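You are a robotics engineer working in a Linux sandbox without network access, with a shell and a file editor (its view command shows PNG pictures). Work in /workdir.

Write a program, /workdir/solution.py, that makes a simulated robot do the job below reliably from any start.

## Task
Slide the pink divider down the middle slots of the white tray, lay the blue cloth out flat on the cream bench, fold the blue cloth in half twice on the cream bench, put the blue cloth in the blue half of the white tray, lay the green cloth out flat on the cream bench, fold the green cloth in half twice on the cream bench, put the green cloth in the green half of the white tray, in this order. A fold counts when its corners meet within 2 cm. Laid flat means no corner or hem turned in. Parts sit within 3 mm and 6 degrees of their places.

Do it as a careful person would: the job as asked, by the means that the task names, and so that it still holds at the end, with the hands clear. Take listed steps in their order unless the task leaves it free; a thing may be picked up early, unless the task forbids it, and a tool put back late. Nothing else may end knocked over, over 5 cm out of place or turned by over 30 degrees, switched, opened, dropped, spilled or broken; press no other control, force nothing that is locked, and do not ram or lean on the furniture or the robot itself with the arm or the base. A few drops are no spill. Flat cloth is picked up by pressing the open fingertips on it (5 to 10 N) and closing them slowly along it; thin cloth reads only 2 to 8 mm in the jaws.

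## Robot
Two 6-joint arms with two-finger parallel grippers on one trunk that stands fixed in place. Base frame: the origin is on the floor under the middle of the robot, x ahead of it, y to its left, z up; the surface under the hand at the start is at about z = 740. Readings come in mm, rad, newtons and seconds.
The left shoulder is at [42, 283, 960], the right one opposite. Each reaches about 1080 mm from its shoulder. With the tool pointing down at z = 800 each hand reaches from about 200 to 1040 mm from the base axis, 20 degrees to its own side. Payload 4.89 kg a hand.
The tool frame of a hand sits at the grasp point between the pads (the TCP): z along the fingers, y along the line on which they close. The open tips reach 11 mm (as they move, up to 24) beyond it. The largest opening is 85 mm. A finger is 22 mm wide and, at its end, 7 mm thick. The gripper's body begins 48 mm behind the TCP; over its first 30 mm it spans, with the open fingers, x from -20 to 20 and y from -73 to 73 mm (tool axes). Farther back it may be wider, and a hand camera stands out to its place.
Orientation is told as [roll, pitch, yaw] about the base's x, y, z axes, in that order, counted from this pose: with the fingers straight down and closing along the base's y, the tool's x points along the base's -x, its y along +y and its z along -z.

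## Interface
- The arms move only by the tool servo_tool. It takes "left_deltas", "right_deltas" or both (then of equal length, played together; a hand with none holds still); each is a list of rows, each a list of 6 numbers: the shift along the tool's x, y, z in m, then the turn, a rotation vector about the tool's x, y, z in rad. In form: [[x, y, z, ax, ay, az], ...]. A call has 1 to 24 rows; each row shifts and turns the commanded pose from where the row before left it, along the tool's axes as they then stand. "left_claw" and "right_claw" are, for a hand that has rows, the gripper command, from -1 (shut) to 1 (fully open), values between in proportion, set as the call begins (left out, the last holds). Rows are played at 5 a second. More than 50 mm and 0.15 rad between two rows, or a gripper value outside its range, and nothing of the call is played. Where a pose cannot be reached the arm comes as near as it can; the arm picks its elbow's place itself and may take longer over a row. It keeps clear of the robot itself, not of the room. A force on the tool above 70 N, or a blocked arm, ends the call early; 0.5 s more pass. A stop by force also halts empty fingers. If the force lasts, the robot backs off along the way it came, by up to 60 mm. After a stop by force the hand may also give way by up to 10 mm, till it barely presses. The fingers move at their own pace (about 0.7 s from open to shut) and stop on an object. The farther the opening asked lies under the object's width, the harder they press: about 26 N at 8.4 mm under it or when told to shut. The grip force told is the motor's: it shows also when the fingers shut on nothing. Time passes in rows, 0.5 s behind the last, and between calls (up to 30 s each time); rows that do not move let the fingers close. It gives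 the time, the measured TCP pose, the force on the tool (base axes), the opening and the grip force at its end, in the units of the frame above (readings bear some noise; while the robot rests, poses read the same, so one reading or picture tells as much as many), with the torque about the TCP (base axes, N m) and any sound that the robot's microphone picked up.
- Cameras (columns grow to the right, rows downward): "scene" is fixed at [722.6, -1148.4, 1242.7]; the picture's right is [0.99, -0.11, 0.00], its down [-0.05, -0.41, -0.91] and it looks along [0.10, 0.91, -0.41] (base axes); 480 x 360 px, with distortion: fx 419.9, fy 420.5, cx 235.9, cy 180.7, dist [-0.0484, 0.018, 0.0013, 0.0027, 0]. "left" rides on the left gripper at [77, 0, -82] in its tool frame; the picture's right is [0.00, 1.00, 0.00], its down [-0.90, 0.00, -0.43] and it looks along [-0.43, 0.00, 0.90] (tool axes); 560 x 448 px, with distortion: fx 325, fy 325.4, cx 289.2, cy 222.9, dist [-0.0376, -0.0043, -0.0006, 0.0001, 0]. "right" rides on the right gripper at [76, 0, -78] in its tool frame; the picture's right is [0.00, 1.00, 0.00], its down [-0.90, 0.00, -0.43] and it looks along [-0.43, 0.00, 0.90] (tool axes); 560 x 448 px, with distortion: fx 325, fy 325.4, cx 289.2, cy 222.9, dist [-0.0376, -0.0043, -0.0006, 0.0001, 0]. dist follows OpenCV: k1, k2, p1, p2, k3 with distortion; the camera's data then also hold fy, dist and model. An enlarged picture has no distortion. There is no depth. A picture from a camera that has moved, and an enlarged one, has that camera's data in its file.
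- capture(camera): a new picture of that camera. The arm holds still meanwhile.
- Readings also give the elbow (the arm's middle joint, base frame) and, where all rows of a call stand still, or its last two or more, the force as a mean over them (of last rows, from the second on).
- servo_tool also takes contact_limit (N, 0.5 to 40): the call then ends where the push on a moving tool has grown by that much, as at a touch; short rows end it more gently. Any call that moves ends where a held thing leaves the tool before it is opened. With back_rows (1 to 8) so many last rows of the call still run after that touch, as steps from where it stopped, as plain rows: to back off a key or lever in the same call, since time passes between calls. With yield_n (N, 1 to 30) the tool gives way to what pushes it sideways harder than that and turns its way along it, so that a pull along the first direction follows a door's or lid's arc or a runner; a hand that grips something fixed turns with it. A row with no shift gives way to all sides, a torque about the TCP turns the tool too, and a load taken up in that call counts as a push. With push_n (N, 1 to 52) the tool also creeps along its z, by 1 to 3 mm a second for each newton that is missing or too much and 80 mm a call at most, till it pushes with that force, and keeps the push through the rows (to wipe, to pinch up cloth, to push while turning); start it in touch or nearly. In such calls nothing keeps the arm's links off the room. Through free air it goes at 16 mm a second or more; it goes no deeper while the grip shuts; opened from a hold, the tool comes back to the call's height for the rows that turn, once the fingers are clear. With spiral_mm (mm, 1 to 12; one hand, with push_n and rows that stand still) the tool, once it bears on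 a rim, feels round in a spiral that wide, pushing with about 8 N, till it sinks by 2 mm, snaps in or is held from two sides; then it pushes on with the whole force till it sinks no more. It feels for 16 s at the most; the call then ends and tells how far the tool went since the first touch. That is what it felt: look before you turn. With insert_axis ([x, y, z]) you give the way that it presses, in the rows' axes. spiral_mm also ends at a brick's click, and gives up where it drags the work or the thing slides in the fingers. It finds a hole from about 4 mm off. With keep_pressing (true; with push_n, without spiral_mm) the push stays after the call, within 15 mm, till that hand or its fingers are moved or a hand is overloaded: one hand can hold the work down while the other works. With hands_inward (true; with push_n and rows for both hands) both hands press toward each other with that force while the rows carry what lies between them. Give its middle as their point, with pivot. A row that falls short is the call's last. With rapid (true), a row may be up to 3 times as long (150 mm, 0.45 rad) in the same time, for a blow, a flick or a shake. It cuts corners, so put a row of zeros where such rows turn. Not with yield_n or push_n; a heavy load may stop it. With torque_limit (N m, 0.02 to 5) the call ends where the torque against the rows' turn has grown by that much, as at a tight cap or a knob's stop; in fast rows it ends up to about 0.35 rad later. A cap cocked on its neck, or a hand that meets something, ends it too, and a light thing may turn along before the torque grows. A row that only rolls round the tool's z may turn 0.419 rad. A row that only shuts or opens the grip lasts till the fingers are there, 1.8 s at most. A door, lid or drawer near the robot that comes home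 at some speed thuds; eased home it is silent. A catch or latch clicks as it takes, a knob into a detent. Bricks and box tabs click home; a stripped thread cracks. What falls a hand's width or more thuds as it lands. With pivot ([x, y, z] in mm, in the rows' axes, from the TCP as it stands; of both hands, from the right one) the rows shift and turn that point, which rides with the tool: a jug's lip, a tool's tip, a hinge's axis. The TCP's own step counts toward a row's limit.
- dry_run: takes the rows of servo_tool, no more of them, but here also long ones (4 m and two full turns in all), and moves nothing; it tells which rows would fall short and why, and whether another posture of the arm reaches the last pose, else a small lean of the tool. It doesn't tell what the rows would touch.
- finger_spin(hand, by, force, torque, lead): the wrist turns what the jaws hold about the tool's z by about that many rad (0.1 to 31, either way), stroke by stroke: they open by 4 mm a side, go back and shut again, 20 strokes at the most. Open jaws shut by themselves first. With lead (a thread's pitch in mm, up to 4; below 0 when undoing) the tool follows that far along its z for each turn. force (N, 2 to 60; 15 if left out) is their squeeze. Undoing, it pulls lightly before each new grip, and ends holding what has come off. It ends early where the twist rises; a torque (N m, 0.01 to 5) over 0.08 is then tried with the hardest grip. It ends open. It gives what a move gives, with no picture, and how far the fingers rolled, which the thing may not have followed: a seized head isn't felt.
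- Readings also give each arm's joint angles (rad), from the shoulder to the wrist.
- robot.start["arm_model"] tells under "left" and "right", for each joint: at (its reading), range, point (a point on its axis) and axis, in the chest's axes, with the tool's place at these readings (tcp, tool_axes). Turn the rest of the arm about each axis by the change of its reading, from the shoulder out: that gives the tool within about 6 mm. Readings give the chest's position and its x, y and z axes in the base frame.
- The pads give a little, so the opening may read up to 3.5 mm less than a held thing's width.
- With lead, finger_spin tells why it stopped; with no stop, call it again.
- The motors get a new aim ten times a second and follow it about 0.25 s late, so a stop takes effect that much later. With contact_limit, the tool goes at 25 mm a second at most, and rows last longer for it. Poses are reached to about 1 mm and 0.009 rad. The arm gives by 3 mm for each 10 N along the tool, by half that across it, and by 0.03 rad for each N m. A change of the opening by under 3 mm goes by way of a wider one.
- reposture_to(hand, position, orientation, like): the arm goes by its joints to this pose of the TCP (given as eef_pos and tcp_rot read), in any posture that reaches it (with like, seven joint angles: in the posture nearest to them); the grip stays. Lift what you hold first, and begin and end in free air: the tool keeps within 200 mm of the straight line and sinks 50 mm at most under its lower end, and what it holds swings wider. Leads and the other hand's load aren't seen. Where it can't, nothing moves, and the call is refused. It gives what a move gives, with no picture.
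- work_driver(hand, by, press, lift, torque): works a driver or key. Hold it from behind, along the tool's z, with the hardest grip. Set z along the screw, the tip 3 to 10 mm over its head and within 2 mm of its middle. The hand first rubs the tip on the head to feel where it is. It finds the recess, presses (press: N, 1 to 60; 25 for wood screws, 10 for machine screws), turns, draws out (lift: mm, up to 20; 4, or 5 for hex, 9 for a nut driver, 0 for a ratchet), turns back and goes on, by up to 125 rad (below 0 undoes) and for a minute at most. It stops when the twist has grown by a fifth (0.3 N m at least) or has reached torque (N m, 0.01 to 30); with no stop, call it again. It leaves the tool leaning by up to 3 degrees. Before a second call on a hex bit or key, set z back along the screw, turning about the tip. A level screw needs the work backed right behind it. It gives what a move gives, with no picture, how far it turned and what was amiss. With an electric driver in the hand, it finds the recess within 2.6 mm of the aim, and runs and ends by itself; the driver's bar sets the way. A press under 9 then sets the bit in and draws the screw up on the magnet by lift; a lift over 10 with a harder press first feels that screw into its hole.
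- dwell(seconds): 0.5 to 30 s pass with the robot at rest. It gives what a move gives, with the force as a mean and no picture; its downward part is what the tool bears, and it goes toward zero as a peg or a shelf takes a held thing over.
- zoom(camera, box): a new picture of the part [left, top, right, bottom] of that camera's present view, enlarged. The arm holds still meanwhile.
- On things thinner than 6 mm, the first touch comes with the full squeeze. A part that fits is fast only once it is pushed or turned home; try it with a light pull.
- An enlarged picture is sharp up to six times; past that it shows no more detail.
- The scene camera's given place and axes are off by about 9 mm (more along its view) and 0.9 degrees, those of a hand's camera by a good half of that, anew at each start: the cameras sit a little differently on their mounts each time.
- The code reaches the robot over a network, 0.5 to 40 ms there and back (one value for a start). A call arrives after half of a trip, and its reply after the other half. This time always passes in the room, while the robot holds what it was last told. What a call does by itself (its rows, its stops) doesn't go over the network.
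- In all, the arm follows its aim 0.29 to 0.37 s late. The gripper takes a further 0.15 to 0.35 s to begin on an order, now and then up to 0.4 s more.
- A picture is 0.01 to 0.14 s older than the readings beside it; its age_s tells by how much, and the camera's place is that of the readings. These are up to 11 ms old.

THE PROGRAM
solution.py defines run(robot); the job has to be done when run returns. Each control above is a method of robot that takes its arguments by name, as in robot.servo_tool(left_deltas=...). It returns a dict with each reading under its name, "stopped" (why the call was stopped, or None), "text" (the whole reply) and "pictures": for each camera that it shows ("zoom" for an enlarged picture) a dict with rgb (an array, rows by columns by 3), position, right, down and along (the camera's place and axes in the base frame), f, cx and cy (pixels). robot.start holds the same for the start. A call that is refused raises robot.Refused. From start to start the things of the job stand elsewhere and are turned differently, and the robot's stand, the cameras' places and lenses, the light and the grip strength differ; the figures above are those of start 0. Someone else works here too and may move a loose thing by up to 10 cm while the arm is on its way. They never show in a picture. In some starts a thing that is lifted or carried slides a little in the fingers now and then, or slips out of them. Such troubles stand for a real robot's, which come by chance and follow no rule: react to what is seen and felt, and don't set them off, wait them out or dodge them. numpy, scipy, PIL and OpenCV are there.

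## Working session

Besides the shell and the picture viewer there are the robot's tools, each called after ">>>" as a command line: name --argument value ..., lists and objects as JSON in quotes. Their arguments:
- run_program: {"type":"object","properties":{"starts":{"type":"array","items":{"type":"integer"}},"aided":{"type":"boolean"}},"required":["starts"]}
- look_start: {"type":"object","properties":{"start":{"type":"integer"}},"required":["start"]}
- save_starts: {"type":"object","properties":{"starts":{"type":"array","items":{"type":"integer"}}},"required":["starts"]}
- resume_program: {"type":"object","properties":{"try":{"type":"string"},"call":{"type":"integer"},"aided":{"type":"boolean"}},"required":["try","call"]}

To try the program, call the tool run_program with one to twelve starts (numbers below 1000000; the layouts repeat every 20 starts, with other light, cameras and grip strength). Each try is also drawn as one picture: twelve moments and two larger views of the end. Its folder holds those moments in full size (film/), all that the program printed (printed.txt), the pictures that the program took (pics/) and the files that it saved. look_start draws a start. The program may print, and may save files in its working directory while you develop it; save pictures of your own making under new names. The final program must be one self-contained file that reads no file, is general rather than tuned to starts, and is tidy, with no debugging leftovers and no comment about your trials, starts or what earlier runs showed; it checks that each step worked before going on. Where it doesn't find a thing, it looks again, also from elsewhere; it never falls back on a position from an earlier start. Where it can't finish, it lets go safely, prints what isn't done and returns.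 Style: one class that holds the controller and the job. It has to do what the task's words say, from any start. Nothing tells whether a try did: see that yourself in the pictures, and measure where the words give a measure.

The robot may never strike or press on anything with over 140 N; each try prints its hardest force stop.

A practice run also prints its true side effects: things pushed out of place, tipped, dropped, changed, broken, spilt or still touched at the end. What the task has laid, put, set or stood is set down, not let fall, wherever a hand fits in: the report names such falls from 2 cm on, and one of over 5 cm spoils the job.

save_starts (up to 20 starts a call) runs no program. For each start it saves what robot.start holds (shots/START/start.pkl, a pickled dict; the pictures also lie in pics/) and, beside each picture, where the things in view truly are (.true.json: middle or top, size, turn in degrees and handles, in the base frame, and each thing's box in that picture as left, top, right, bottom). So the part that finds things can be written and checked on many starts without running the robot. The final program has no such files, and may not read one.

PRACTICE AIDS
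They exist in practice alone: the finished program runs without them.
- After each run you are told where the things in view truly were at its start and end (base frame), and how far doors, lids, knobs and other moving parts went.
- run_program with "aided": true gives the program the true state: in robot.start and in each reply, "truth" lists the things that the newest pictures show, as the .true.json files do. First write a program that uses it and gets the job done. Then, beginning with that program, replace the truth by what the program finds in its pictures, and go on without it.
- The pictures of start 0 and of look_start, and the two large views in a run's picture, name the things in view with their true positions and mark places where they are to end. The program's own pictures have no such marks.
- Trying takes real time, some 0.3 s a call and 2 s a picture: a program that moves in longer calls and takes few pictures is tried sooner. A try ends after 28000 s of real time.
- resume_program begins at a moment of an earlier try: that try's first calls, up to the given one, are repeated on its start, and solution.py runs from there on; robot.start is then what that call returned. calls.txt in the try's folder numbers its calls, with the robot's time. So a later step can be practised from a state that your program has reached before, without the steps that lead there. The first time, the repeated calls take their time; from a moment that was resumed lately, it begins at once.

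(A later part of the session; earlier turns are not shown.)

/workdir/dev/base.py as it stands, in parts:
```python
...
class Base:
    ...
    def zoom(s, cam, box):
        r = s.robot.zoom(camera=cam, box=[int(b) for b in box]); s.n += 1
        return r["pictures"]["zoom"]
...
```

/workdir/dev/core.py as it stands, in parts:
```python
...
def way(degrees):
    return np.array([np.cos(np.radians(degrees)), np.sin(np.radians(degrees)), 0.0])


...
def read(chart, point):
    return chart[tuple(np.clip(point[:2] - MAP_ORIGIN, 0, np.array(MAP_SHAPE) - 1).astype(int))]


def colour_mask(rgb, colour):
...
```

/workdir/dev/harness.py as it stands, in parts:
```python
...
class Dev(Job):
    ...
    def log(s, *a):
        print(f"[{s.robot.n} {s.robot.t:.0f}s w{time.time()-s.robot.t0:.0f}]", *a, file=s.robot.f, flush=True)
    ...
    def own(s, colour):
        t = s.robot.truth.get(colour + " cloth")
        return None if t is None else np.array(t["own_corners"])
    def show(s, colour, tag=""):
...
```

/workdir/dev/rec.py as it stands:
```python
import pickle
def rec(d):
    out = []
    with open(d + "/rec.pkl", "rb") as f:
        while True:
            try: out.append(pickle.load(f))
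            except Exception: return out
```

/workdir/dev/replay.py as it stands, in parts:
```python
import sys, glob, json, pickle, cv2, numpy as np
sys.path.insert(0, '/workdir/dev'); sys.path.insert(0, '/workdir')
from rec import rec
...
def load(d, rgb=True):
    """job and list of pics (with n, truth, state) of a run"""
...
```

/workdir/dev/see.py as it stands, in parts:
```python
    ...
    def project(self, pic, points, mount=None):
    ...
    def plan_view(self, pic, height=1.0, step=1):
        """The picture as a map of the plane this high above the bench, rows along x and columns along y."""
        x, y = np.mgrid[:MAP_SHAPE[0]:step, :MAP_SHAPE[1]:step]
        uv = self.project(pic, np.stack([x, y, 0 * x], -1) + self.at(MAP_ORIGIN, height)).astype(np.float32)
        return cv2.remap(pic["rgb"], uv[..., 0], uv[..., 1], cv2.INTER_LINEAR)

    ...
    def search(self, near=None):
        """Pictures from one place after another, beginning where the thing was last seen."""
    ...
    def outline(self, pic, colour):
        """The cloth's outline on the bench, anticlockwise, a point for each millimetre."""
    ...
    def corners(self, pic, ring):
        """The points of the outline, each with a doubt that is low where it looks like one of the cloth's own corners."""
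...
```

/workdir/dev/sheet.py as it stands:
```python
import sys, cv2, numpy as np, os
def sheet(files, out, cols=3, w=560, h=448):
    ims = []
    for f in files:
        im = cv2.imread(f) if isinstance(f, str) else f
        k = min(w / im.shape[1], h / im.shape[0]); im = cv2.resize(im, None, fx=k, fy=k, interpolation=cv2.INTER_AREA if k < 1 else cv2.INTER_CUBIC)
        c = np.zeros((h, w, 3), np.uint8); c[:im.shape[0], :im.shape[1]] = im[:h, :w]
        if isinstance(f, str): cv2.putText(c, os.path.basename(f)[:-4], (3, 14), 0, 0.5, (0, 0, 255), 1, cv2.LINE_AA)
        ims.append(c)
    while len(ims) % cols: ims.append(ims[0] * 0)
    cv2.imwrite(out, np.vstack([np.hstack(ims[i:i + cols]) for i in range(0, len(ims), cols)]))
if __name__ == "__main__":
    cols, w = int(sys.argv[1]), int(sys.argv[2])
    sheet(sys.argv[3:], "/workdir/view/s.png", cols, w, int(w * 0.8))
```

>>> run_program --starts '[0,1,2,3,4,5,6,7]' --aided true

```text
start 0: the program ran to its end; ended at 351 s after 200 calls; force stops 0; side effects: none; picture: runs/024_start0/film.png
truly, at the start (base frame, mm): pink divider middle [882.0, -98.0, 769.0], turned -117.0 degrees; blue cloth middle [591.0, 192.0, 758.0], its own corners [[541.0, 289.0, 742.0], [538.0, 195.0, 741.0], [585.0, 93.0, 741.0], [669.0, 233.0, 742.0]], 31% lying open; cream bench top [768.0, -76.0, 740.0], turned -90.0 degrees; blue half of the white tray top [582.0, -386.0, 743.0], turned -90.0 degrees; green cloth middle [808.0, 244.0, 755.0], its own corners [[793.0, 214.0, 745.0], [809.0, 119.0, 741.0], [855.0, 172.0, 741.0], [855.0, 356.0, 741.0]], 37% lying open; green half of the white tray top [774.0, -386.0, 743.0], turned -90.0 degrees; white cloth tray middle [678.0, -386.0, 758.0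], turned -90.0 degrees
truly, at the end (base frame, mm): pink divider middle [882.0, -98.0, 769.0], turned -117.0 degrees; blue cloth middle [546.0, -37.0, 748.0], its own corners [[600.0, -181.0, 741.0], [573.0, -126.0, 741.0], [482.0, 111.0, 741.0], [637.0, 46.0, 741.0]], 51% lying open; cream bench top [768.0, -76.0, 740.0], turned -90.0 degrees; blue half of the white tray top [582.0, -386.0, 743.0], turned -90.0 degrees; green cloth middle [808.0, 244.0, 755.0], its own corners [[793.0, 214.0, 745.0], [809.0, 119.0, 741.0], [855.0, 172.0, 741.0], [855.0, 356.0, 741.0]], 37% lying open; green half of the white tray top [774.0, -386.0, 743.0], turned -90.0 degrees; white cloth tray middle [678.0, -386.0, 758.0], turned -90.0 degrees; wooden stand middle [882.0, -98.0, 749.0], turned -117.0 degrees

start 1: the program ran to its end; ended at 386 s after 203 calls; force stops 0; side effects: none; picture: runs/024_start1/film.png
truly, at the start (base frame, mm): pink divider middle [885.0, -176.0, 769.0], turned -54.0 degrees; blue cloth middle [591.0, 192.0, 758.0], its own corners [[541.0, 289.0, 742.0], [538.0, 195.0, 741.0], [585.0, 93.0, 741.0], [669.0, 233.0, 742.0]], 31% lying open; cream bench top [768.0, -76.0, 740.0], turned -90.0 degrees; blue half of the white tray top [582.0, -386.0, 743.0], turned -90.0 degrees; green cloth middle [808.0, 244.0, 755.0], its own corners [[793.0, 214.0, 745.0], [809.0, 119.0, 741.0], [855.0, 172.0, 741.0], [855.0, 356.0, 741.0]], 37% lying open; green half of the white tray top [774.0, -386.0, 743.0], turned -90.0 degrees; white cloth tray middle [678.0, -386.0, 758.0], turned -90.0 degrees; wooden stand middle [885.0, -176.0, 749.0], turned -54.0 degrees
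truly, at the end (base frame, mm): pink divider middle [885.0, -176.0, 769.0], turned -54.0 degrees; blue cloth middle [546.0, -42.0, 745.0], its own corners [[470.0, 42.0, 744.0], [646.0, 65.0, 757.0], [631.0, -192.0, 748.0], [542.0, -148.0, 741.0]], 61% lying open; cream bench top [768.0, -76.0, 740.0], turned -90.0 degrees; blue half of the white tray top [582.0, -386.0, 743.0], turned -90.0 degrees; green cloth middle [808.0, 244.0, 755.0], its own corners [[793.0, 214.0, 745.0], [809.0, 119.0, 741.0], [855.0, 172.0, 741.0], [855.0, 356.0, 741.0]], 37% lying open; green half of the white tray top [774.0, -386.0, 743.0], turned -90.0 degrees; white cloth tray middle [678.0, -386.0, 758.0], turned -90.0 degrees; wooden stand middle [885.0, -176.0, 749.0], turned -54.0 degrees

start 2: the program ran to its end; ended at 231 s after 135 calls; force stops 0; side effects: none; picture: runs/024_start2/film.png
truly, at the start (base frame, mm): pink divider middle [886.0, -69.0, 769.0], turned -53.0 degrees; blue cloth middle [591.0, 192.0, 758.0], its own corners [[541.0, 289.0, 742.0], [538.0, 195.0, 741.0], [585.0, 93.0, 741.0], [669.0, 233.0, 742.0]], 31% lying open; cream bench top [768.0, -76.0, 740.0], turned -90.0 degrees; blue half of the white tray top [582.0, -386.0, 743.0], turned -90.0 degrees; green cloth middle [808.0, 244.0, 755.0], its own corners [[793.0, 214.0, 745.0], [809.0, 119.0, 741.0], [855.0, 172.0, 741.0], [855.0, 356.0, 741.0]], 37% lying open; green half of the white tray top [774.0, -386.0, 743.0], turned -90.0 degrees; white cloth tray middle [678.0, -386.0, 758.0], turned -90.0 degrees
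truly, at the end (base frame, mm): pink divider middle [886.0, -69.0, 769.0], turned -53.0 degrees; blue cloth middle [636.0, -36.0, 741.0], its own corners [[501.0, 104.0, 743.0], [512.0, -160.0, 741.0], [769.0, -178.0, 744.0], [777.0, 99.0, 741.0]], 99% lying open; cream bench top [768.0, -76.0, 740.0], turned -90.0 degrees; blue half of the white tray top [582.0, -386.0, 743.0], turned -90.0 degrees; green cloth middle [808.0, 244.0, 755.0], its own corners [[793.0, 214.0, 745.0], [811.0, 119.0, 741.0], [855.0, 172.0, 741.0], [855.0, 356.0, 741.0]], 37% lying open; green half of the white tray top [774.0, -386.0, 743.0], turned -90.0 degrees; wooden stand middle [886.0, -69.0, 749.0], turned -53.0 degrees; white cloth tray middle [678.0, -386.0, 758.0], turned -90.0 degrees

start 3: the program ran to its end; ended at 237 s after 138 calls; force stops 0; side effects: none; picture: runs/024_start3/film.png
truly, at the start (base frame, mm): pink divider middle [910.0, -86.0, 769.0], turned -82.0 degrees; blue cloth middle [591.0, 192.0, 758.0], its own corners [[541.0, 290.0, 742.0], [538.0, 196.0, 741.0], [584.0, 94.0, 741.0], [669.0, 233.0, 742.0]], 31% lying open; cream bench top [768.0, -76.0, 740.0], turned -90.0 degrees; blue half of the white tray top [582.0, -386.0, 743.0], turned -90.0 degrees; green cloth middle [808.0, 245.0, 755.0], its own corners [[793.0, 214.0, 745.0], [809.0, 119.0, 741.0], [855.0, 172.0, 741.0], [855.0, 357.0, 741.0]], 37% lying open; green half of the white tray top [774.0, -386.0, 743.0], turned -90.0 degrees; white cloth tray middle [678.0, -386.0, 758.0], turned -90.0 degrees; wooden stand middle [910.0, -86.0, 749.0], turned -82.0 degrees; orange club t-shirt middle [671.0, 648.0, 785.0], its own corners (two of the hem,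 then the upper outer ends) [[630.0, 577.0, 742.0], [656.0, 616.0, 741.0], [789.0, 590.0, 745.0], [702.0, 583.0, 744.0]], the middle of its top edge [697.0, 646.0, 841.0], 14% lying open
truly, at the end (base frame, mm): pink divider middle [910.0, -86.0, 769.0], turned -82.0 degrees; blue cloth middle [654.0, -42.0, 744.0], its own corners [[583.0, 90.0, 741.0], [565.0, -138.0, 742.0], [772.0, -181.0, 746.0], [789.0, 88.0, 745.0]], 82% lying open; cream bench top [768.0, -76.0, 740.0], turned -90.0 degrees; blue half of the white tray top [582.0, -386.0, 743.0], turned -90.0 degrees; green cloth middle [808.0, 245.0, 755.0], its own corners [[793.0, 214.0, 745.0], [809.0, 119.0, 741.0], [855.0, 172.0, 741.0], [855.0, 357.0, 741.0]], 37% lying open; wooden stand middle [910.0, -86.0, 749.0], turned -82.0 degrees; white cloth tray middle [678.0, -386.0, 758.0], turned -90.0 degrees

start 4: the program ran to its end; ended at 300 s after 165 calls; force stops 0; side effects: none; picture: runs/024_start4/film.png
truly, at the start (base frame, mm): pink divider middle [907.0, -119.0, 769.0], turned -115.0 degrees; blue cloth middle [591.0, 192.0, 758.0], its own corners [[541.0, 290.0, 742.0], [538.0, 196.0, 741.0], [584.0, 94.0, 741.0], [669.0, 233.0, 742.0]], 31% lying open; cream bench top [768.0, -76.0, 740.0], turned -90.0 degrees; blue half of the white tray top [582.0, -386.0, 743.0], turned -90.0 degrees; green cloth middle [808.0, 245.0, 755.0], its own corners [[793.0, 214.0, 745.0], [809.0, 119.0, 741.0], [855.0, 172.0, 741.0], [855.0, 357.0, 741.0]], 37% lying open; green half of the white tray top [774.0, -386.0, 743.0], turned -90.0 degrees; white cloth tray middle [678.0, -386.0, 758.0], turned -90.0 degrees
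truly, at the end (base frame, mm): pink divider middle [907.0, -119.0, 769.0], turned -115.0 degrees; blue cloth middle [640.0, -24.0, 744.0], its own corners [[509.0, 112.0, 741.0], [564.0, -97.0, 744.0], [767.0, -157.0, 745.0], [764.0, 99.0, 741.0]], 83% lying open; cream bench top [768.0, -76.0, 740.0], turned -90.0 degrees; blue half of the white tray top [582.0, -386.0, 743.0], turned -90.0 degrees; green cloth middle [808.0, 245.0, 755.0], its own corners [[793.0, 214.0, 745.0], [809.0, 119.0, 741.0], [855.0, 172.0, 741.0], [855.0, 357.0, 741.0]], 37% lying open; green half of the white tray top [774.0, -386.0, 743.0], turned -90.0 degrees; wooden stand middle [907.0, -119.0, 749.0], turned -115.0 degrees; white cloth tray middle [678.0, -386.0, 758.0], turned -90.0 degrees

start 5: the program ran to its end; ended at 357 s after 194 calls; force stops 0; side effects: none; picture: runs/024_start5/film.png
truly, at the start (base frame, mm): pink divider middle [869.0, -150.0, 769.0], turned -118.0 degrees; blue cloth middle [591.0, 192.0, 758.0], its own corners [[541.0, 289.0, 742.0], [538.0, 195.0, 741.0], [585.0, 93.0, 741.0], [669.0, 233.0, 742.0]], 31% lying open; cream bench top [768.0, -76.0, 740.0], turned -90.0 degrees; blue half of the white tray top [582.0, -386.0, 743.0], turned -90.0 degrees; green cloth middle [808.0, 244.0, 755.0], its own corners [[793.0, 214.0, 745.0], [809.0, 119.0, 741.0], [855.0, 172.0, 741.0], [855.0, 356.0, 741.0]], 37% lying open; green half of the white tray top [774.0, -386.0, 743.0], turned -90.0 degrees; white cloth tray middle [678.0, -386.0, 758.0], turned -90.0 degrees; orange club t-shirt middle [671.0, 648.0, 785.0], its own corners (two of the hem, then the upper outer ends) [[630.0, 577.0, 742.0], [657.0, 615.0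, 741.0], [790.0, 589.0, 745.0], [702.0, 582.0, 744.0]], the middle of its top edge [697.0, 645.0, 841.0], 14% lying open
truly, at the end (base frame, mm): pink divider middle [869.0, -150.0, 769.0], turned -118.0 degrees; blue cloth middle [560.0, -5.0, 742.0], its own corners [[598.0, -132.0, 741.0], [641.0, 123.0, 742.0], [440.0, 139.0, 739.0], [428.0, -130.0, 724.0]], 82% lying open; cream bench top [768.0, -76.0, 740.0], turned -90.0 degrees; blue half of the white tray top [582.0, -386.0, 743.0], turned -90.0 degrees; green cloth middle [808.0, 244.0, 755.0], its own corners [[793.0, 214.0, 745.0], [809.0, 119.0, 741.0], [855.0, 172.0, 741.0], [855.0, 356.0, 741.0]], 37% lying open; green half of the white tray top [774.0, -386.0, 743.0], turned -90.0 degrees; wooden stand middle [869.0, -150.0, 749.0], turned -118.0 degrees; white cloth tray middle [678.0, -386.0, 758.0], turned -90.0 degrees

start 6: the program ran to its end; ended at 317 s after 172 calls; force stops 0; side effects: none; picture: runs/024_start6/film.png
truly, at the start (base frame, mm): pink divider middle [834.0, 20.0, 769.0], turned -71.0 degrees; blue cloth middle [591.0, 192.0, 758.0], its own corners [[541.0, 290.0, 742.0], [538.0, 196.0, 741.0], [584.0, 94.0, 741.0], [669.0, 233.0, 742.0]], 31% lying open; cream bench top [768.0, -76.0, 740.0], turned -90.0 degrees; blue half of the white tray top [582.0, -386.0, 743.0], turned -90.0 degrees; green cloth middle [808.0, 245.0, 755.0], its own corners [[793.0, 214.0, 745.0], [809.0, 119.0, 741.0], [855.0, 172.0, 741.0], [855.0, 357.0, 741.0]], 37% lying open; green half of the white tray top [774.0, -386.0, 743.0], turned -90.0 degrees; white cloth tray middle [678.0, -386.0, 758.0], turned -90.0 degrees; wooden stand middle [834.0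, 20.0, 749.0], turned -71.0 degrees
truly, at the end (base frame, mm): pink divider middle [834.0, 20.0, 769.0], turned -71.0 degrees; blue cloth middle [610.0, 0.0, 746.0], its own corners [[742.0, 127.0, 745.0], [537.0, 86.0, 751.0], [482.0, -127.0, 745.0], [730.0, -115.0, 742.0]], 76% lying open; cream bench top [768.0, -76.0, 740.0], turned -90.0 degrees; blue half of the white tray top [582.0, -386.0, 743.0], turned -90.0 degrees; green cloth middle [808.0, 245.0, 755.0], its own corners [[793.0, 214.0, 745.0], [809.0, 119.0, 741.0], [855.0, 172.0, 741.0], [855.0, 357.0, 741.0]], 37% lying open; green half of the white tray top [774.0, -386.0, 743.0], turned -90.0 degrees; wooden stand middle [834.0, 20.0, 749.0], turned -71.0 degrees; white cloth tray middle [678.0, -386.0, 758.0], turned -90.0 degrees

start 7: the program ran to its end; ended at 270 s after 148 calls; force stops 0; side effects: none; picture: runs/024_start7/film.png
truly, at the start (base frame, mm): pink divider middle [902.0, -150.0, 769.0], turned -94.0 degrees; blue cloth middle [591.0, 192.0, 758.0], its own corners [[541.0, 289.0, 742.0], [538.0, 195.0, 741.0], [585.0, 93.0, 741.0], [669.0, 233.0, 742.0]], 31% lying open; cream bench top [768.0, -76.0, 740.0], turned -90.0 degrees; blue half of the white tray top [582.0, -386.0, 743.0], turned -90.0 degrees; green cloth middle [808.0, 244.0, 755.0], its own corners [[793.0, 214.0, 745.0], [809.0, 119.0, 741.0], [855.0, 172.0, 741.0], [855.0, 356.0, 741.0]], 37% lying open; green half of the white tray top [774.0, -386.0, 743.0], turned -90.0 degrees; white cloth tray middle [678.0, -386.0, 758.0], turned -90.0 degrees; wooden stand middle [902.0, -150.0, 749.0], turned -94.0 degrees
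truly, at the end (base frame, mm): pink divider middle [902.0, -150.0, 769.0], turned -94.0 degrees; blue cloth middle [646.0, -45.0, 743.0], its own corners [[781.0, 89.0, 749.0], [510.0, 75.0, 741.0], [571.0, -182.0, 741.0], [780.0, -178.0, 742.0]], 89% lying open; cream bench top [768.0, -76.0, 740.0], turned -90.0 degrees; blue half of the white tray top [582.0, -386.0, 743.0], turned -90.0 degrees; green cloth middle [808.0, 244.0, 755.0], its own corners [[793.0, 214.0, 745.0], [809.0, 119.0, 741.0], [855.0, 172.0, 741.0], [855.0, 356.0, 741.0]], 37% lying open; green half of the white tray top [774.0, -386.0, 743.0], turned -90.0 degrees; wooden stand middle [902.0, -150.0, 749.0], turned -94.0 degrees; white cloth tray middle [678.0, -386.0, 758.0], turned -90.0 degrees
```

```bash
cd /workdir; cat > dev/brief.py <<'E'
import sys, glob, re
for d in sorted(glob.glob(f"/workdir/runs/{sys.argv[1]}_*"), key=lambda d: int(d.split("start")[1])):
    out = []
    for l in open(d + "/log.txt"):
        m = re.match(r"\[(\d+) (\d+)s w(\d+)\] (.*)", l.rstrip())
        if not m: continue
        n, t, w, l = m.groups()
        if l.startswith("  TRUE"): out.append(f"#{n}:{l.split()[1]}={re.search(r']] ([0-9.]+) ([0-9]+)', l).group(1)}")
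        elif l.startswith(" corner"): out.append(l.split()[1][0] + l.split("TRUE")[1].strip())
        elif l.startswith("pinched"): out.append("w" + "/".join(re.findall(r" w([0-9.]+)", l)))
        elif l.startswith("taut"): out.append("[" + " ".join(l.split()[1:4]).replace("True", "hem").replace("False", "diag").replace(".0", "") + "]")
        elif l.startswith("quad"): out.append("q" + l.split()[-2])
        elif l.startswith("pulled"): out.append("pull" + l.split()[1])
        elif l.startswith(("TROUBLE", "CRASH")): out.append("!" + (l[:150] if l[0] == "C" and "would not" not in l else l.split("(", 1)[1][:40]))
        elif l.startswith("*"): out.append(l)
    print(d.split("_")[-1], f"{t}s w{w}:", " ".join(out))
E
python3 dev/brief.py 024
```

```text
start0 351s w1169: #22:look=0.31 q35.4 lc1:33 w6.4 #35:next=0.25 rc3:60 w3.7 [222 diag -0] #51:next=0.28 lc1:14 w4.5 !'the cloth slipped from the fingers') #72:look=0.43 q30.0 lc2:24 w1.9 #86:next=0.4 rc1:7 w1.0 [218 hem -1] #106:look=0.84 q19.4 pull24 pull6 #120:look=0.87 q19.3 rc1:5 w0.0 rc1:14 w0.3 rc1:22 w0.9 lc2:17 w0.2 lc2:16 w1.4 [244 hem -1] #176:look=0.63 q20.0 lc2:51 w2.0 rc1:71 w5.2 [201 hem -1] !'the blue cloth would not lie flat')
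start1 386s w1624: #22:look=0.31 q35.0 lc1:34 w2.1 #35:next=0.24 rc2:2 w5.4 [178 diag 0] #51:next=0.23 lc0:3 w3.3 [191 diag 0] #67:next=0.33 rc2:5 w2.2 [237 hem 1] #87:look=0.41 q40.6 lc0:4 w4.4 #100:next=0.3 rc3:68 w1.6 [180 hem 1] #120:look=0.34 qinf lc0:44 w7.9 #133:next=0.28 rc3:92 w6.1 [204 hem -1] #153:look=0.55 q25.5 lc0:54 w11.3 rc3:82 w2.7 [200 hem -1] #179:look=0.62 q11.8 rc3:80 w2.4 lc0:61 w2.1 [209 hem -1] !'the blue cloth would not lie flat')
start2 231s w639: #22:look=0.31 q34.9 lc3:3 w0.0 lc3:1 w2.2 #45:next=0.43 rc2:66 w2.1 [215 hem 1] #65:look=0.82 q22.7 pull20 pull11 #81:look=0.96 q11.8 pull14 pull6 #95:look=0.99 q11.9 rc2:2 w2.0 lc3:0 w2.3 [205 hem 1] #123:look=0.9 q15.7 pull21 pull10 !'the blue cloth would not lie flat')
start3 237s w735: #22:look=0.31 q47.6 lc3:38 w2.0 #35:next=0.36 rc1:34 w1.7 [235 diag 0] #51:next=0.5 lc0:1 w2.7 [213 hem -1] #71:look=0.73 q12.3 pull24 pull23 #85:look=0.88 q7.1 pull24 pull5 #99:look=0.84 q13.3 lc3:1 w2.2 rc2:3 w2.0 [203 hem 1] #126:look=0.72 q18.2 pull23 pull4 !'the blue cloth would not lie flat')
start4 300s w911: #22:look=0.31 q34.1 lc3:2 w0.0 lc3:2 w1.9 #45:next=0.38 rc0:42 w3.9 [219 hem 1] #65:look=0.41 q112.6 lc3:1 w1.4 #79:next=0.48 rc0:67 w2.0 [250 hem 1] #99:look=0.81 q33.5 rc2:2 w1.8 lc3:1 w2.2 [204 hem 1] #127:look=0.83 q18.2 pull24 pull7 #141:look=0.96 q35.5 lc3:2 w1.5 rc2:3 w1.8 [209 hem 1] !'the blue cloth would not lie flat')
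start5 357s w1282: #22:look=0.31 q35.2 lc1:33 w3.6 #35:next=0.21 rc3:63 w2.4 [222 diag -0] #51:next=0.36 lc0:21 w4.3 [278 diag -0] #67:next=0.4 rc3:2 w1.3 [333 diag 0] #85:look=0.45 qinf lc1:4 w3.2 #98:next=0.38 rc0:68 w3.7 [206 hem 1] #118:look=0.7 q31.6 lc1:49 w3.6 rc0:24 w1.8 [210 hem 1] #144:look=0.7 q8.5 rc3:5 w0.2 rc3:3 w2.0 lc2:1 w1.8 [203 hem -1] #182:look=0.8 q13.0 pull24 pull24 !'the blue cloth would not lie flat')
start6 318s w1019: #22:look=0.31 q32.3 lc3:3 w1.4 #35:next=0.39 rc1:2 w3.6 [344 diag -0] #51:next=0.43 lc0:1 w4.9 [202 hem -1] #71:look=0.45 q15.3 lc0:5 w3.6 #84:next=0.2 rc3:2 w2.0 [205 hem 1] #104:look=0.47 q31.0 lc0:5 w2.0 rc3:1 w9.6 [194 hem 1] #133:look=0.8 q20.4 pull24 pull9 #147:look=0.96 q23.8 lc0:2 w2.0 rc3:1 w1.8 [201 hem 1] !'the blue cloth would not lie flat')
start7 270s w874: #22:look=0.31 q35.2 lc3:1 w1.7 #35:next=0.42 !'no second corner shows') #39:look=0.42 q62.6 lc1:3 w0.0 lc1:1 w5.6 #62:next=0.41 rc2:82 w3.6 [191 hem -1] #82:look=0.57 q16.4 lc1:0 w5.4 rc2:66 w2.1 [171 hem -1] #108:look=0.64 q27.2 rc3:0 w1.9 lc0:2 w2.0 [211 hem 1] #136:look=0.82 q11.6 pull11 pull11 !'the blue cloth would not lie flat')
```

```bash
cd /workdir; cat > dev/plans.py <<'E'
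import sys, glob, re; sys.path.insert(0, '/workdir/dev')
from replay import *
from sheet import sheet
def crop(j, p, col, size=400, own=True):
    v = j.plan_view(p)[:, :, ::-1].copy(); t = p["truth"].get(col + " cloth")
    m = S.colour_mask(v[:, :, ::-1], col)
    if t:
        c = np.array(t["own_corners"])[:, :2]; mid = (np.array(t["corners"])[:, :2].min(0) + np.array(t["corners"])[:, :2].max(0)) / 2
        for i, q in enumerate(c): 
            u = tuple(np.round(q - S.MAP_ORIGIN)[::-1].astype(int).tolist()); cv2.circle(v, u, 2, (0, 0, 255), -1); cv2.putText(v, str(i), u, 0, 0.7 * size / 400, (0, 0, 255), 2 if size > 300 else 1)
    else:
        try: r = j.outline(p, col); mid = (r.min(0) + r.max(0))[:2] / 2
        except RuntimeError: mid = j.tray[:2] + (96 if col == "green" else -96) * S.way(j.tray[3])[:2]
    return cv2.getRectSubPix(v, (size, size), tuple((mid - S.MAP_ORIGIN)[::-1].tolist()))
if __name__ == "__main__":
    ims = []
    for d in sorted(glob.glob(f"/workdir/runs/{sys.argv[1]}"), key=lambda d: int(d.split("start")[1])):
        j, pics = load(d); P = {p["n"]: p for p in pics}; col = "blue"
        for l in open(d + "/log.txt"):
            if "*green" in l: col = "green"
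            m = re.match(r"\[(\d+) .*TRUE (%s)" % sys.argv[2], l)
            if m and int(m.group(1)) in P:
                im = crop(j, P[int(m.group(1))], col, int(sys.argv[5]) if len(sys.argv) > 5 else 400); im = cv2.resize(im, (400, 400), interpolation=cv2.INTER_CUBIC); cv2.putText(im, f"s{d.split('start')[1]} #{m.group(1)} {m.group(2)}", (3, 24), 0, 0.9, (0, 0, 0), 2); ims.append(im)
    w = int(sys.argv[4]); sheet(ims, "/workdir/view/s.png", int(sys.argv[3]), w, w)
E
python3 dev/plans.py '024_start[02-7]' 'look|next' 10 196
```

```text
(no output)
```

View /workdir/view/s.png

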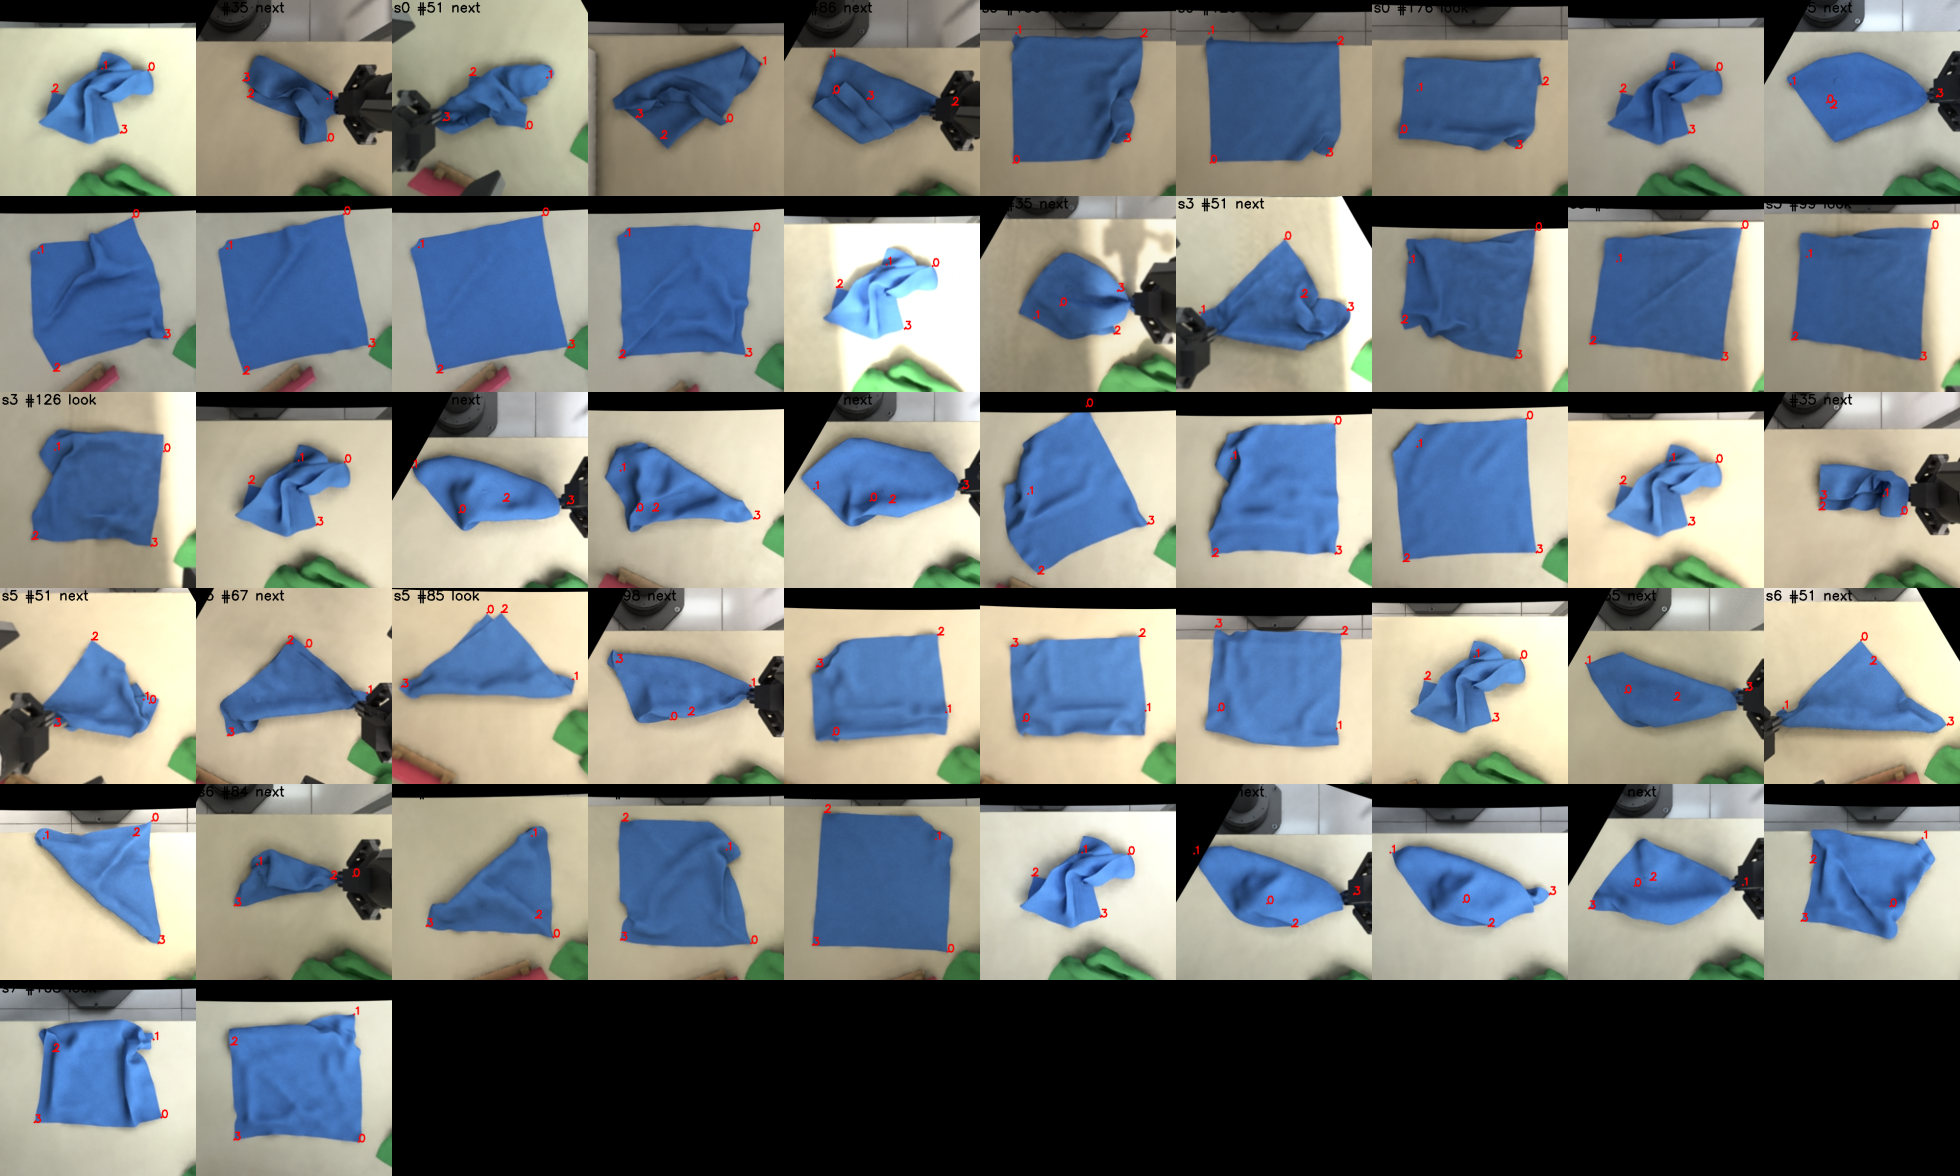

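```bash
cd /workdir; cat > dev/t6.py <<'E'
import sys; sys.path.insert(0,'dev')
from replay import *
from sheet import sheet
ims=[]
for st,n,c in ((2,95,1),(2,123,1),(4,141,1),(6,147,1),(0,120,1),(0,120,3)):
    j,P=load(f"runs/024_start{st}"); p=[p for p in P if p["n"]==n][0]; q=np.array(p["truth"]["blue cloth"]["own_corners"]); print(st,n,q[c],p["truth"]["blue cloth"]["top_z"])
    u=j.project(p,q[c]); im=cv2.getRectSubPix(p["rgb"][:,:,::-1].copy(),(70,70),tuple(u.tolist())); im=np.clip((im.astype(float)-np.median(im[...,1]))*2+90,0,255).astype(np.uint8); ims.append(im)
for st in (2,4,6,3,5,7): ims.append(cv2.imread(sorted(glob.glob(f"runs/024_start{st}/pics/*zoom.png"))[-1]))
sheet(ims,"view/s.png",6,320,320)
E
python3 dev/t6.py; grep -E "pressed|unpinched|pulled" runs/024_start2/log.txt | cut -c1-150
```

```text
2 95 [ 588. -176.  741.] 748.0
2 123 [ 529. -143.  741.] 760.0
4 141 [ 562. -134.  741.] 752.0
6 147 [523. 105. 748.] 755.0
0 120 [ 430. -165.  721.] 754.0
0 120 [680.  75. 741.] 754.0
[59 106s w307] pressed l:[742.6  75.8 741.4] F[ 0.7 -0.1  3.4] w2.2 g31.7 r:[ 743.8 -135.5  741.5] F[-0.2  0.   3.8] w2.1 g31.9 
[60 108s w313] unpinched l:[747.5  80.2 739.1] F[-0.1  0.  -0.1] w46.3 g0.1 r:[ 748.  -140.5  739.8] F[ 0.   0.1 -0. ] w45.8 g0.0 
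[70 126s w345] pulled 20 l:[777.1 110.5 741.2] F[-1.5 -1.4  7.8] w0.0 g25.6 r:[ 598.8 -168.8  741.2] F[-0.3  1.5  7.5] w0.0 g25.9 
[76 135s w367] pulled 11 l:[537.6  34.6 741.4] F[ 1.3 -0.1  7.5] w0.0 g25.6 r:[ 832.7 -117.7  741.2] F[-1.3  0.2  7. ] w0.0 g25.5 
[86 150s w395] pulled 14 l:[784.4 114.4 741. ] F[-1.1 -2.3  7.8] w0.0 g26.3 r:[ 596.2 -180.8  741.3] F[1.1 1.6 6.3] w0.0 g25.2 
[92 159s w415] pulled 6 l:[534.   58.7 741. ] F[ 1.3 -0.3  7.5] w0.0 g26.0 r:[ 832.6 -127.1  741.3] F[-2.4  1.1  6.8] w0.0 g25.7 
[117 203s w569] pressed l:[744.4  71.3 741.4] F[0.2 0.8 3.5] w2.3 g31.8 r:[ 744.5 -129.   742.4] F[-0.1 -0.9  4.8] w2.0 g31.3 
[118 205s w576] unpinched l:[748.7  75.7 739.3] F[ 0.3 -0.   0.7] w45.8 g0.2 r:[ 749.2 -134.2  740.4] F[ 0.1 -0.3  0.2] w46.2 g0.1 
[128 221s w613] pulled 21 l:[772.3 101.6 741. ] F[-1.2 -2.   6.7] w0.0 g24.3 r:[ 528.6 -159.2  741.1] F[0.6 2.4 7. ] w0.1 g25.9 
[134 230s w636] pulled 10 l:[525.1 109.5 740.9] F[ 1.1 -1.8  7. ] w0.0 g25.1 r:[ 773.4 -147.4  741.1] F[0.  0.9 7.2] w0.1 g25.7 
```

View /workdir/view/s.png

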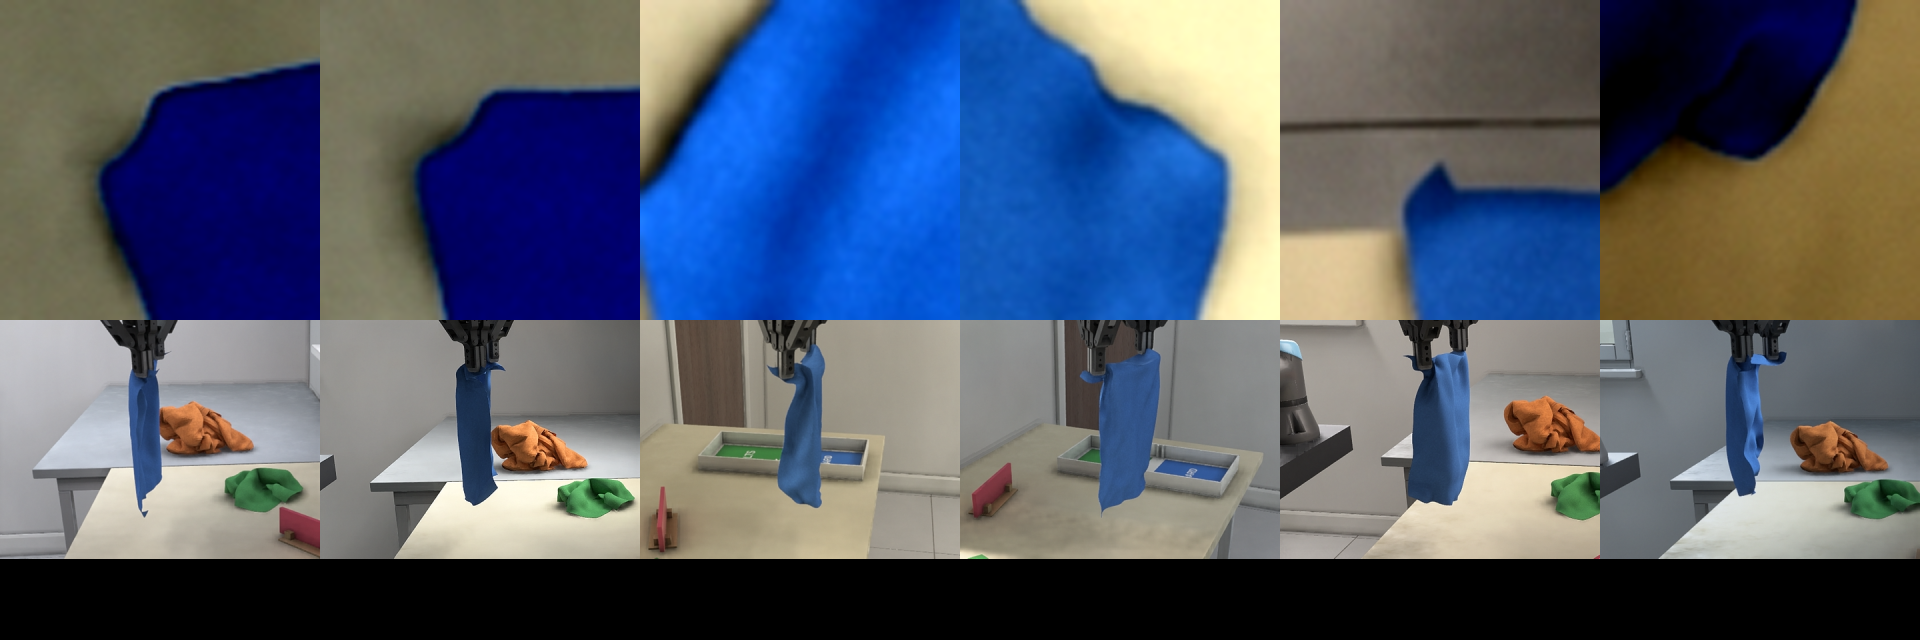

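```bash
cd /workdir; cat > dev/t7.py <<'E'
import sys; sys.path.insert(0,'dev')
from replay import *
from scipy.ndimage import map_coordinates
rows=[]
for d in sorted(glob.glob("runs/02[3-9]_start*")):
    j,P=load(d); L=open(d+"/log.txt").read()
    import re
    ns={int(m) for m in re.findall(r"\[(\d+) .*TRUE (?:look|next|kite)",L)}
    for p in P:
        if p["n"] not in ns: continue
        for col in ("blue","green"):
            if col=="green" and p["n"]>22 or col+" cloth" not in p["truth"]: continue
            try: ring=j.outline(p,col)
            except RuntimeError: continue
            own=np.array(p["truth"][col+" cloth"]["own_corners"]); lum=np.log(cv2.GaussianBlur(p["rgb"].astype(np.float32).sum(2),(0,0),0.8)+10)
            def samp(q): uv=j.project(p,q); return map_coordinates(lum,[uv[:,1],uv[:,0]],order=1,mode="nearest")
            for c in j.corners(p,ring):
                if c.doubt>25: continue
                inside=samp(np.array([c.point+a*c.ahead+b*c.back for a in range(6,44,3) for b in range(6,44,3) if a+b<58]))
                out=lambda k: samp(np.array([c.point+a*e+s*k*np.cross(e,S.UP) for a in range(5,36,3) for s,e in((1,c.ahead),(-1,c.back))]))
                rows.append((np.linalg.norm(own[:,:2]-c.point[:2],axis=1).min(),c.doubt,*c.dbg,inside.std(),(out(22)-out(5)).mean(),p["n"],*c.point[:2]))
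R=np.array(rows); np.save("view/R.npy",R); np.set_printoptions(precision=3,suppress=True,linewidth=200)
for name,m in (("true",R[:,0]<6),("false",R[:,0]>20)):
    m=m&(R[:,7]>22); print(name,m.sum()); print(np.percentile(R[m][:,1:7],[10,25,50,75,90],axis=0))
for q in ((670,233),(504,197),(809,119),(855,371)):
    m=(R[:,7]==22)&(np.linalg.norm(R[:,8:]-q,axis=1)<12); print(q,m.sum(),R[m][:,1:7].mean(0),R[m][:,1:7].std(0))
E
python3 dev/t7.py
```

```text
true 117
[[ 0.098 66.876  0.915  0.156  0.013  0.008]
 [ 0.231 81.086  1.357  0.221  0.021  0.026]
 [ 0.561 88.527  1.923  0.302  0.053  0.081]
 [ 2.861 92.354  2.853  0.427  0.087  0.145]
 [ 8.898 98.843  4.76   0.657  0.132  0.229]]
false 103
[[  0.526  79.226   1.413   0.206   0.036   0.112]
 [  3.014  89.141   2.011   0.28    0.058   0.176]
 [  8.382 106.768   2.783   0.434   0.099   0.245]
 [ 15.402 120.269   3.845   0.711   0.161   0.322]
 [ 20.573 125.75    5.336   0.953   0.207   0.382]]
(670, 233) 12 [ 0.576 90.496  2.682  0.302  0.035 -0.002] [0.148 0.783 0.404 0.054 0.01  0.014]
(504, 197) 12 [ 0.904 93.216  2.636  0.353  0.228  0.259] [0.196 0.92  0.293 0.044 0.025 0.043]
(809, 119) 14 [ 1.534 97.689  2.244  0.211  0.017  0.008] [0.205 0.852 0.192 0.041 0.005 0.023]
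(855, 371) 2 [ 8.043 67.506  5.646  0.33   0.137  0.278] [0.674 1.081 0.111 0.096 0.037 0.237]
```

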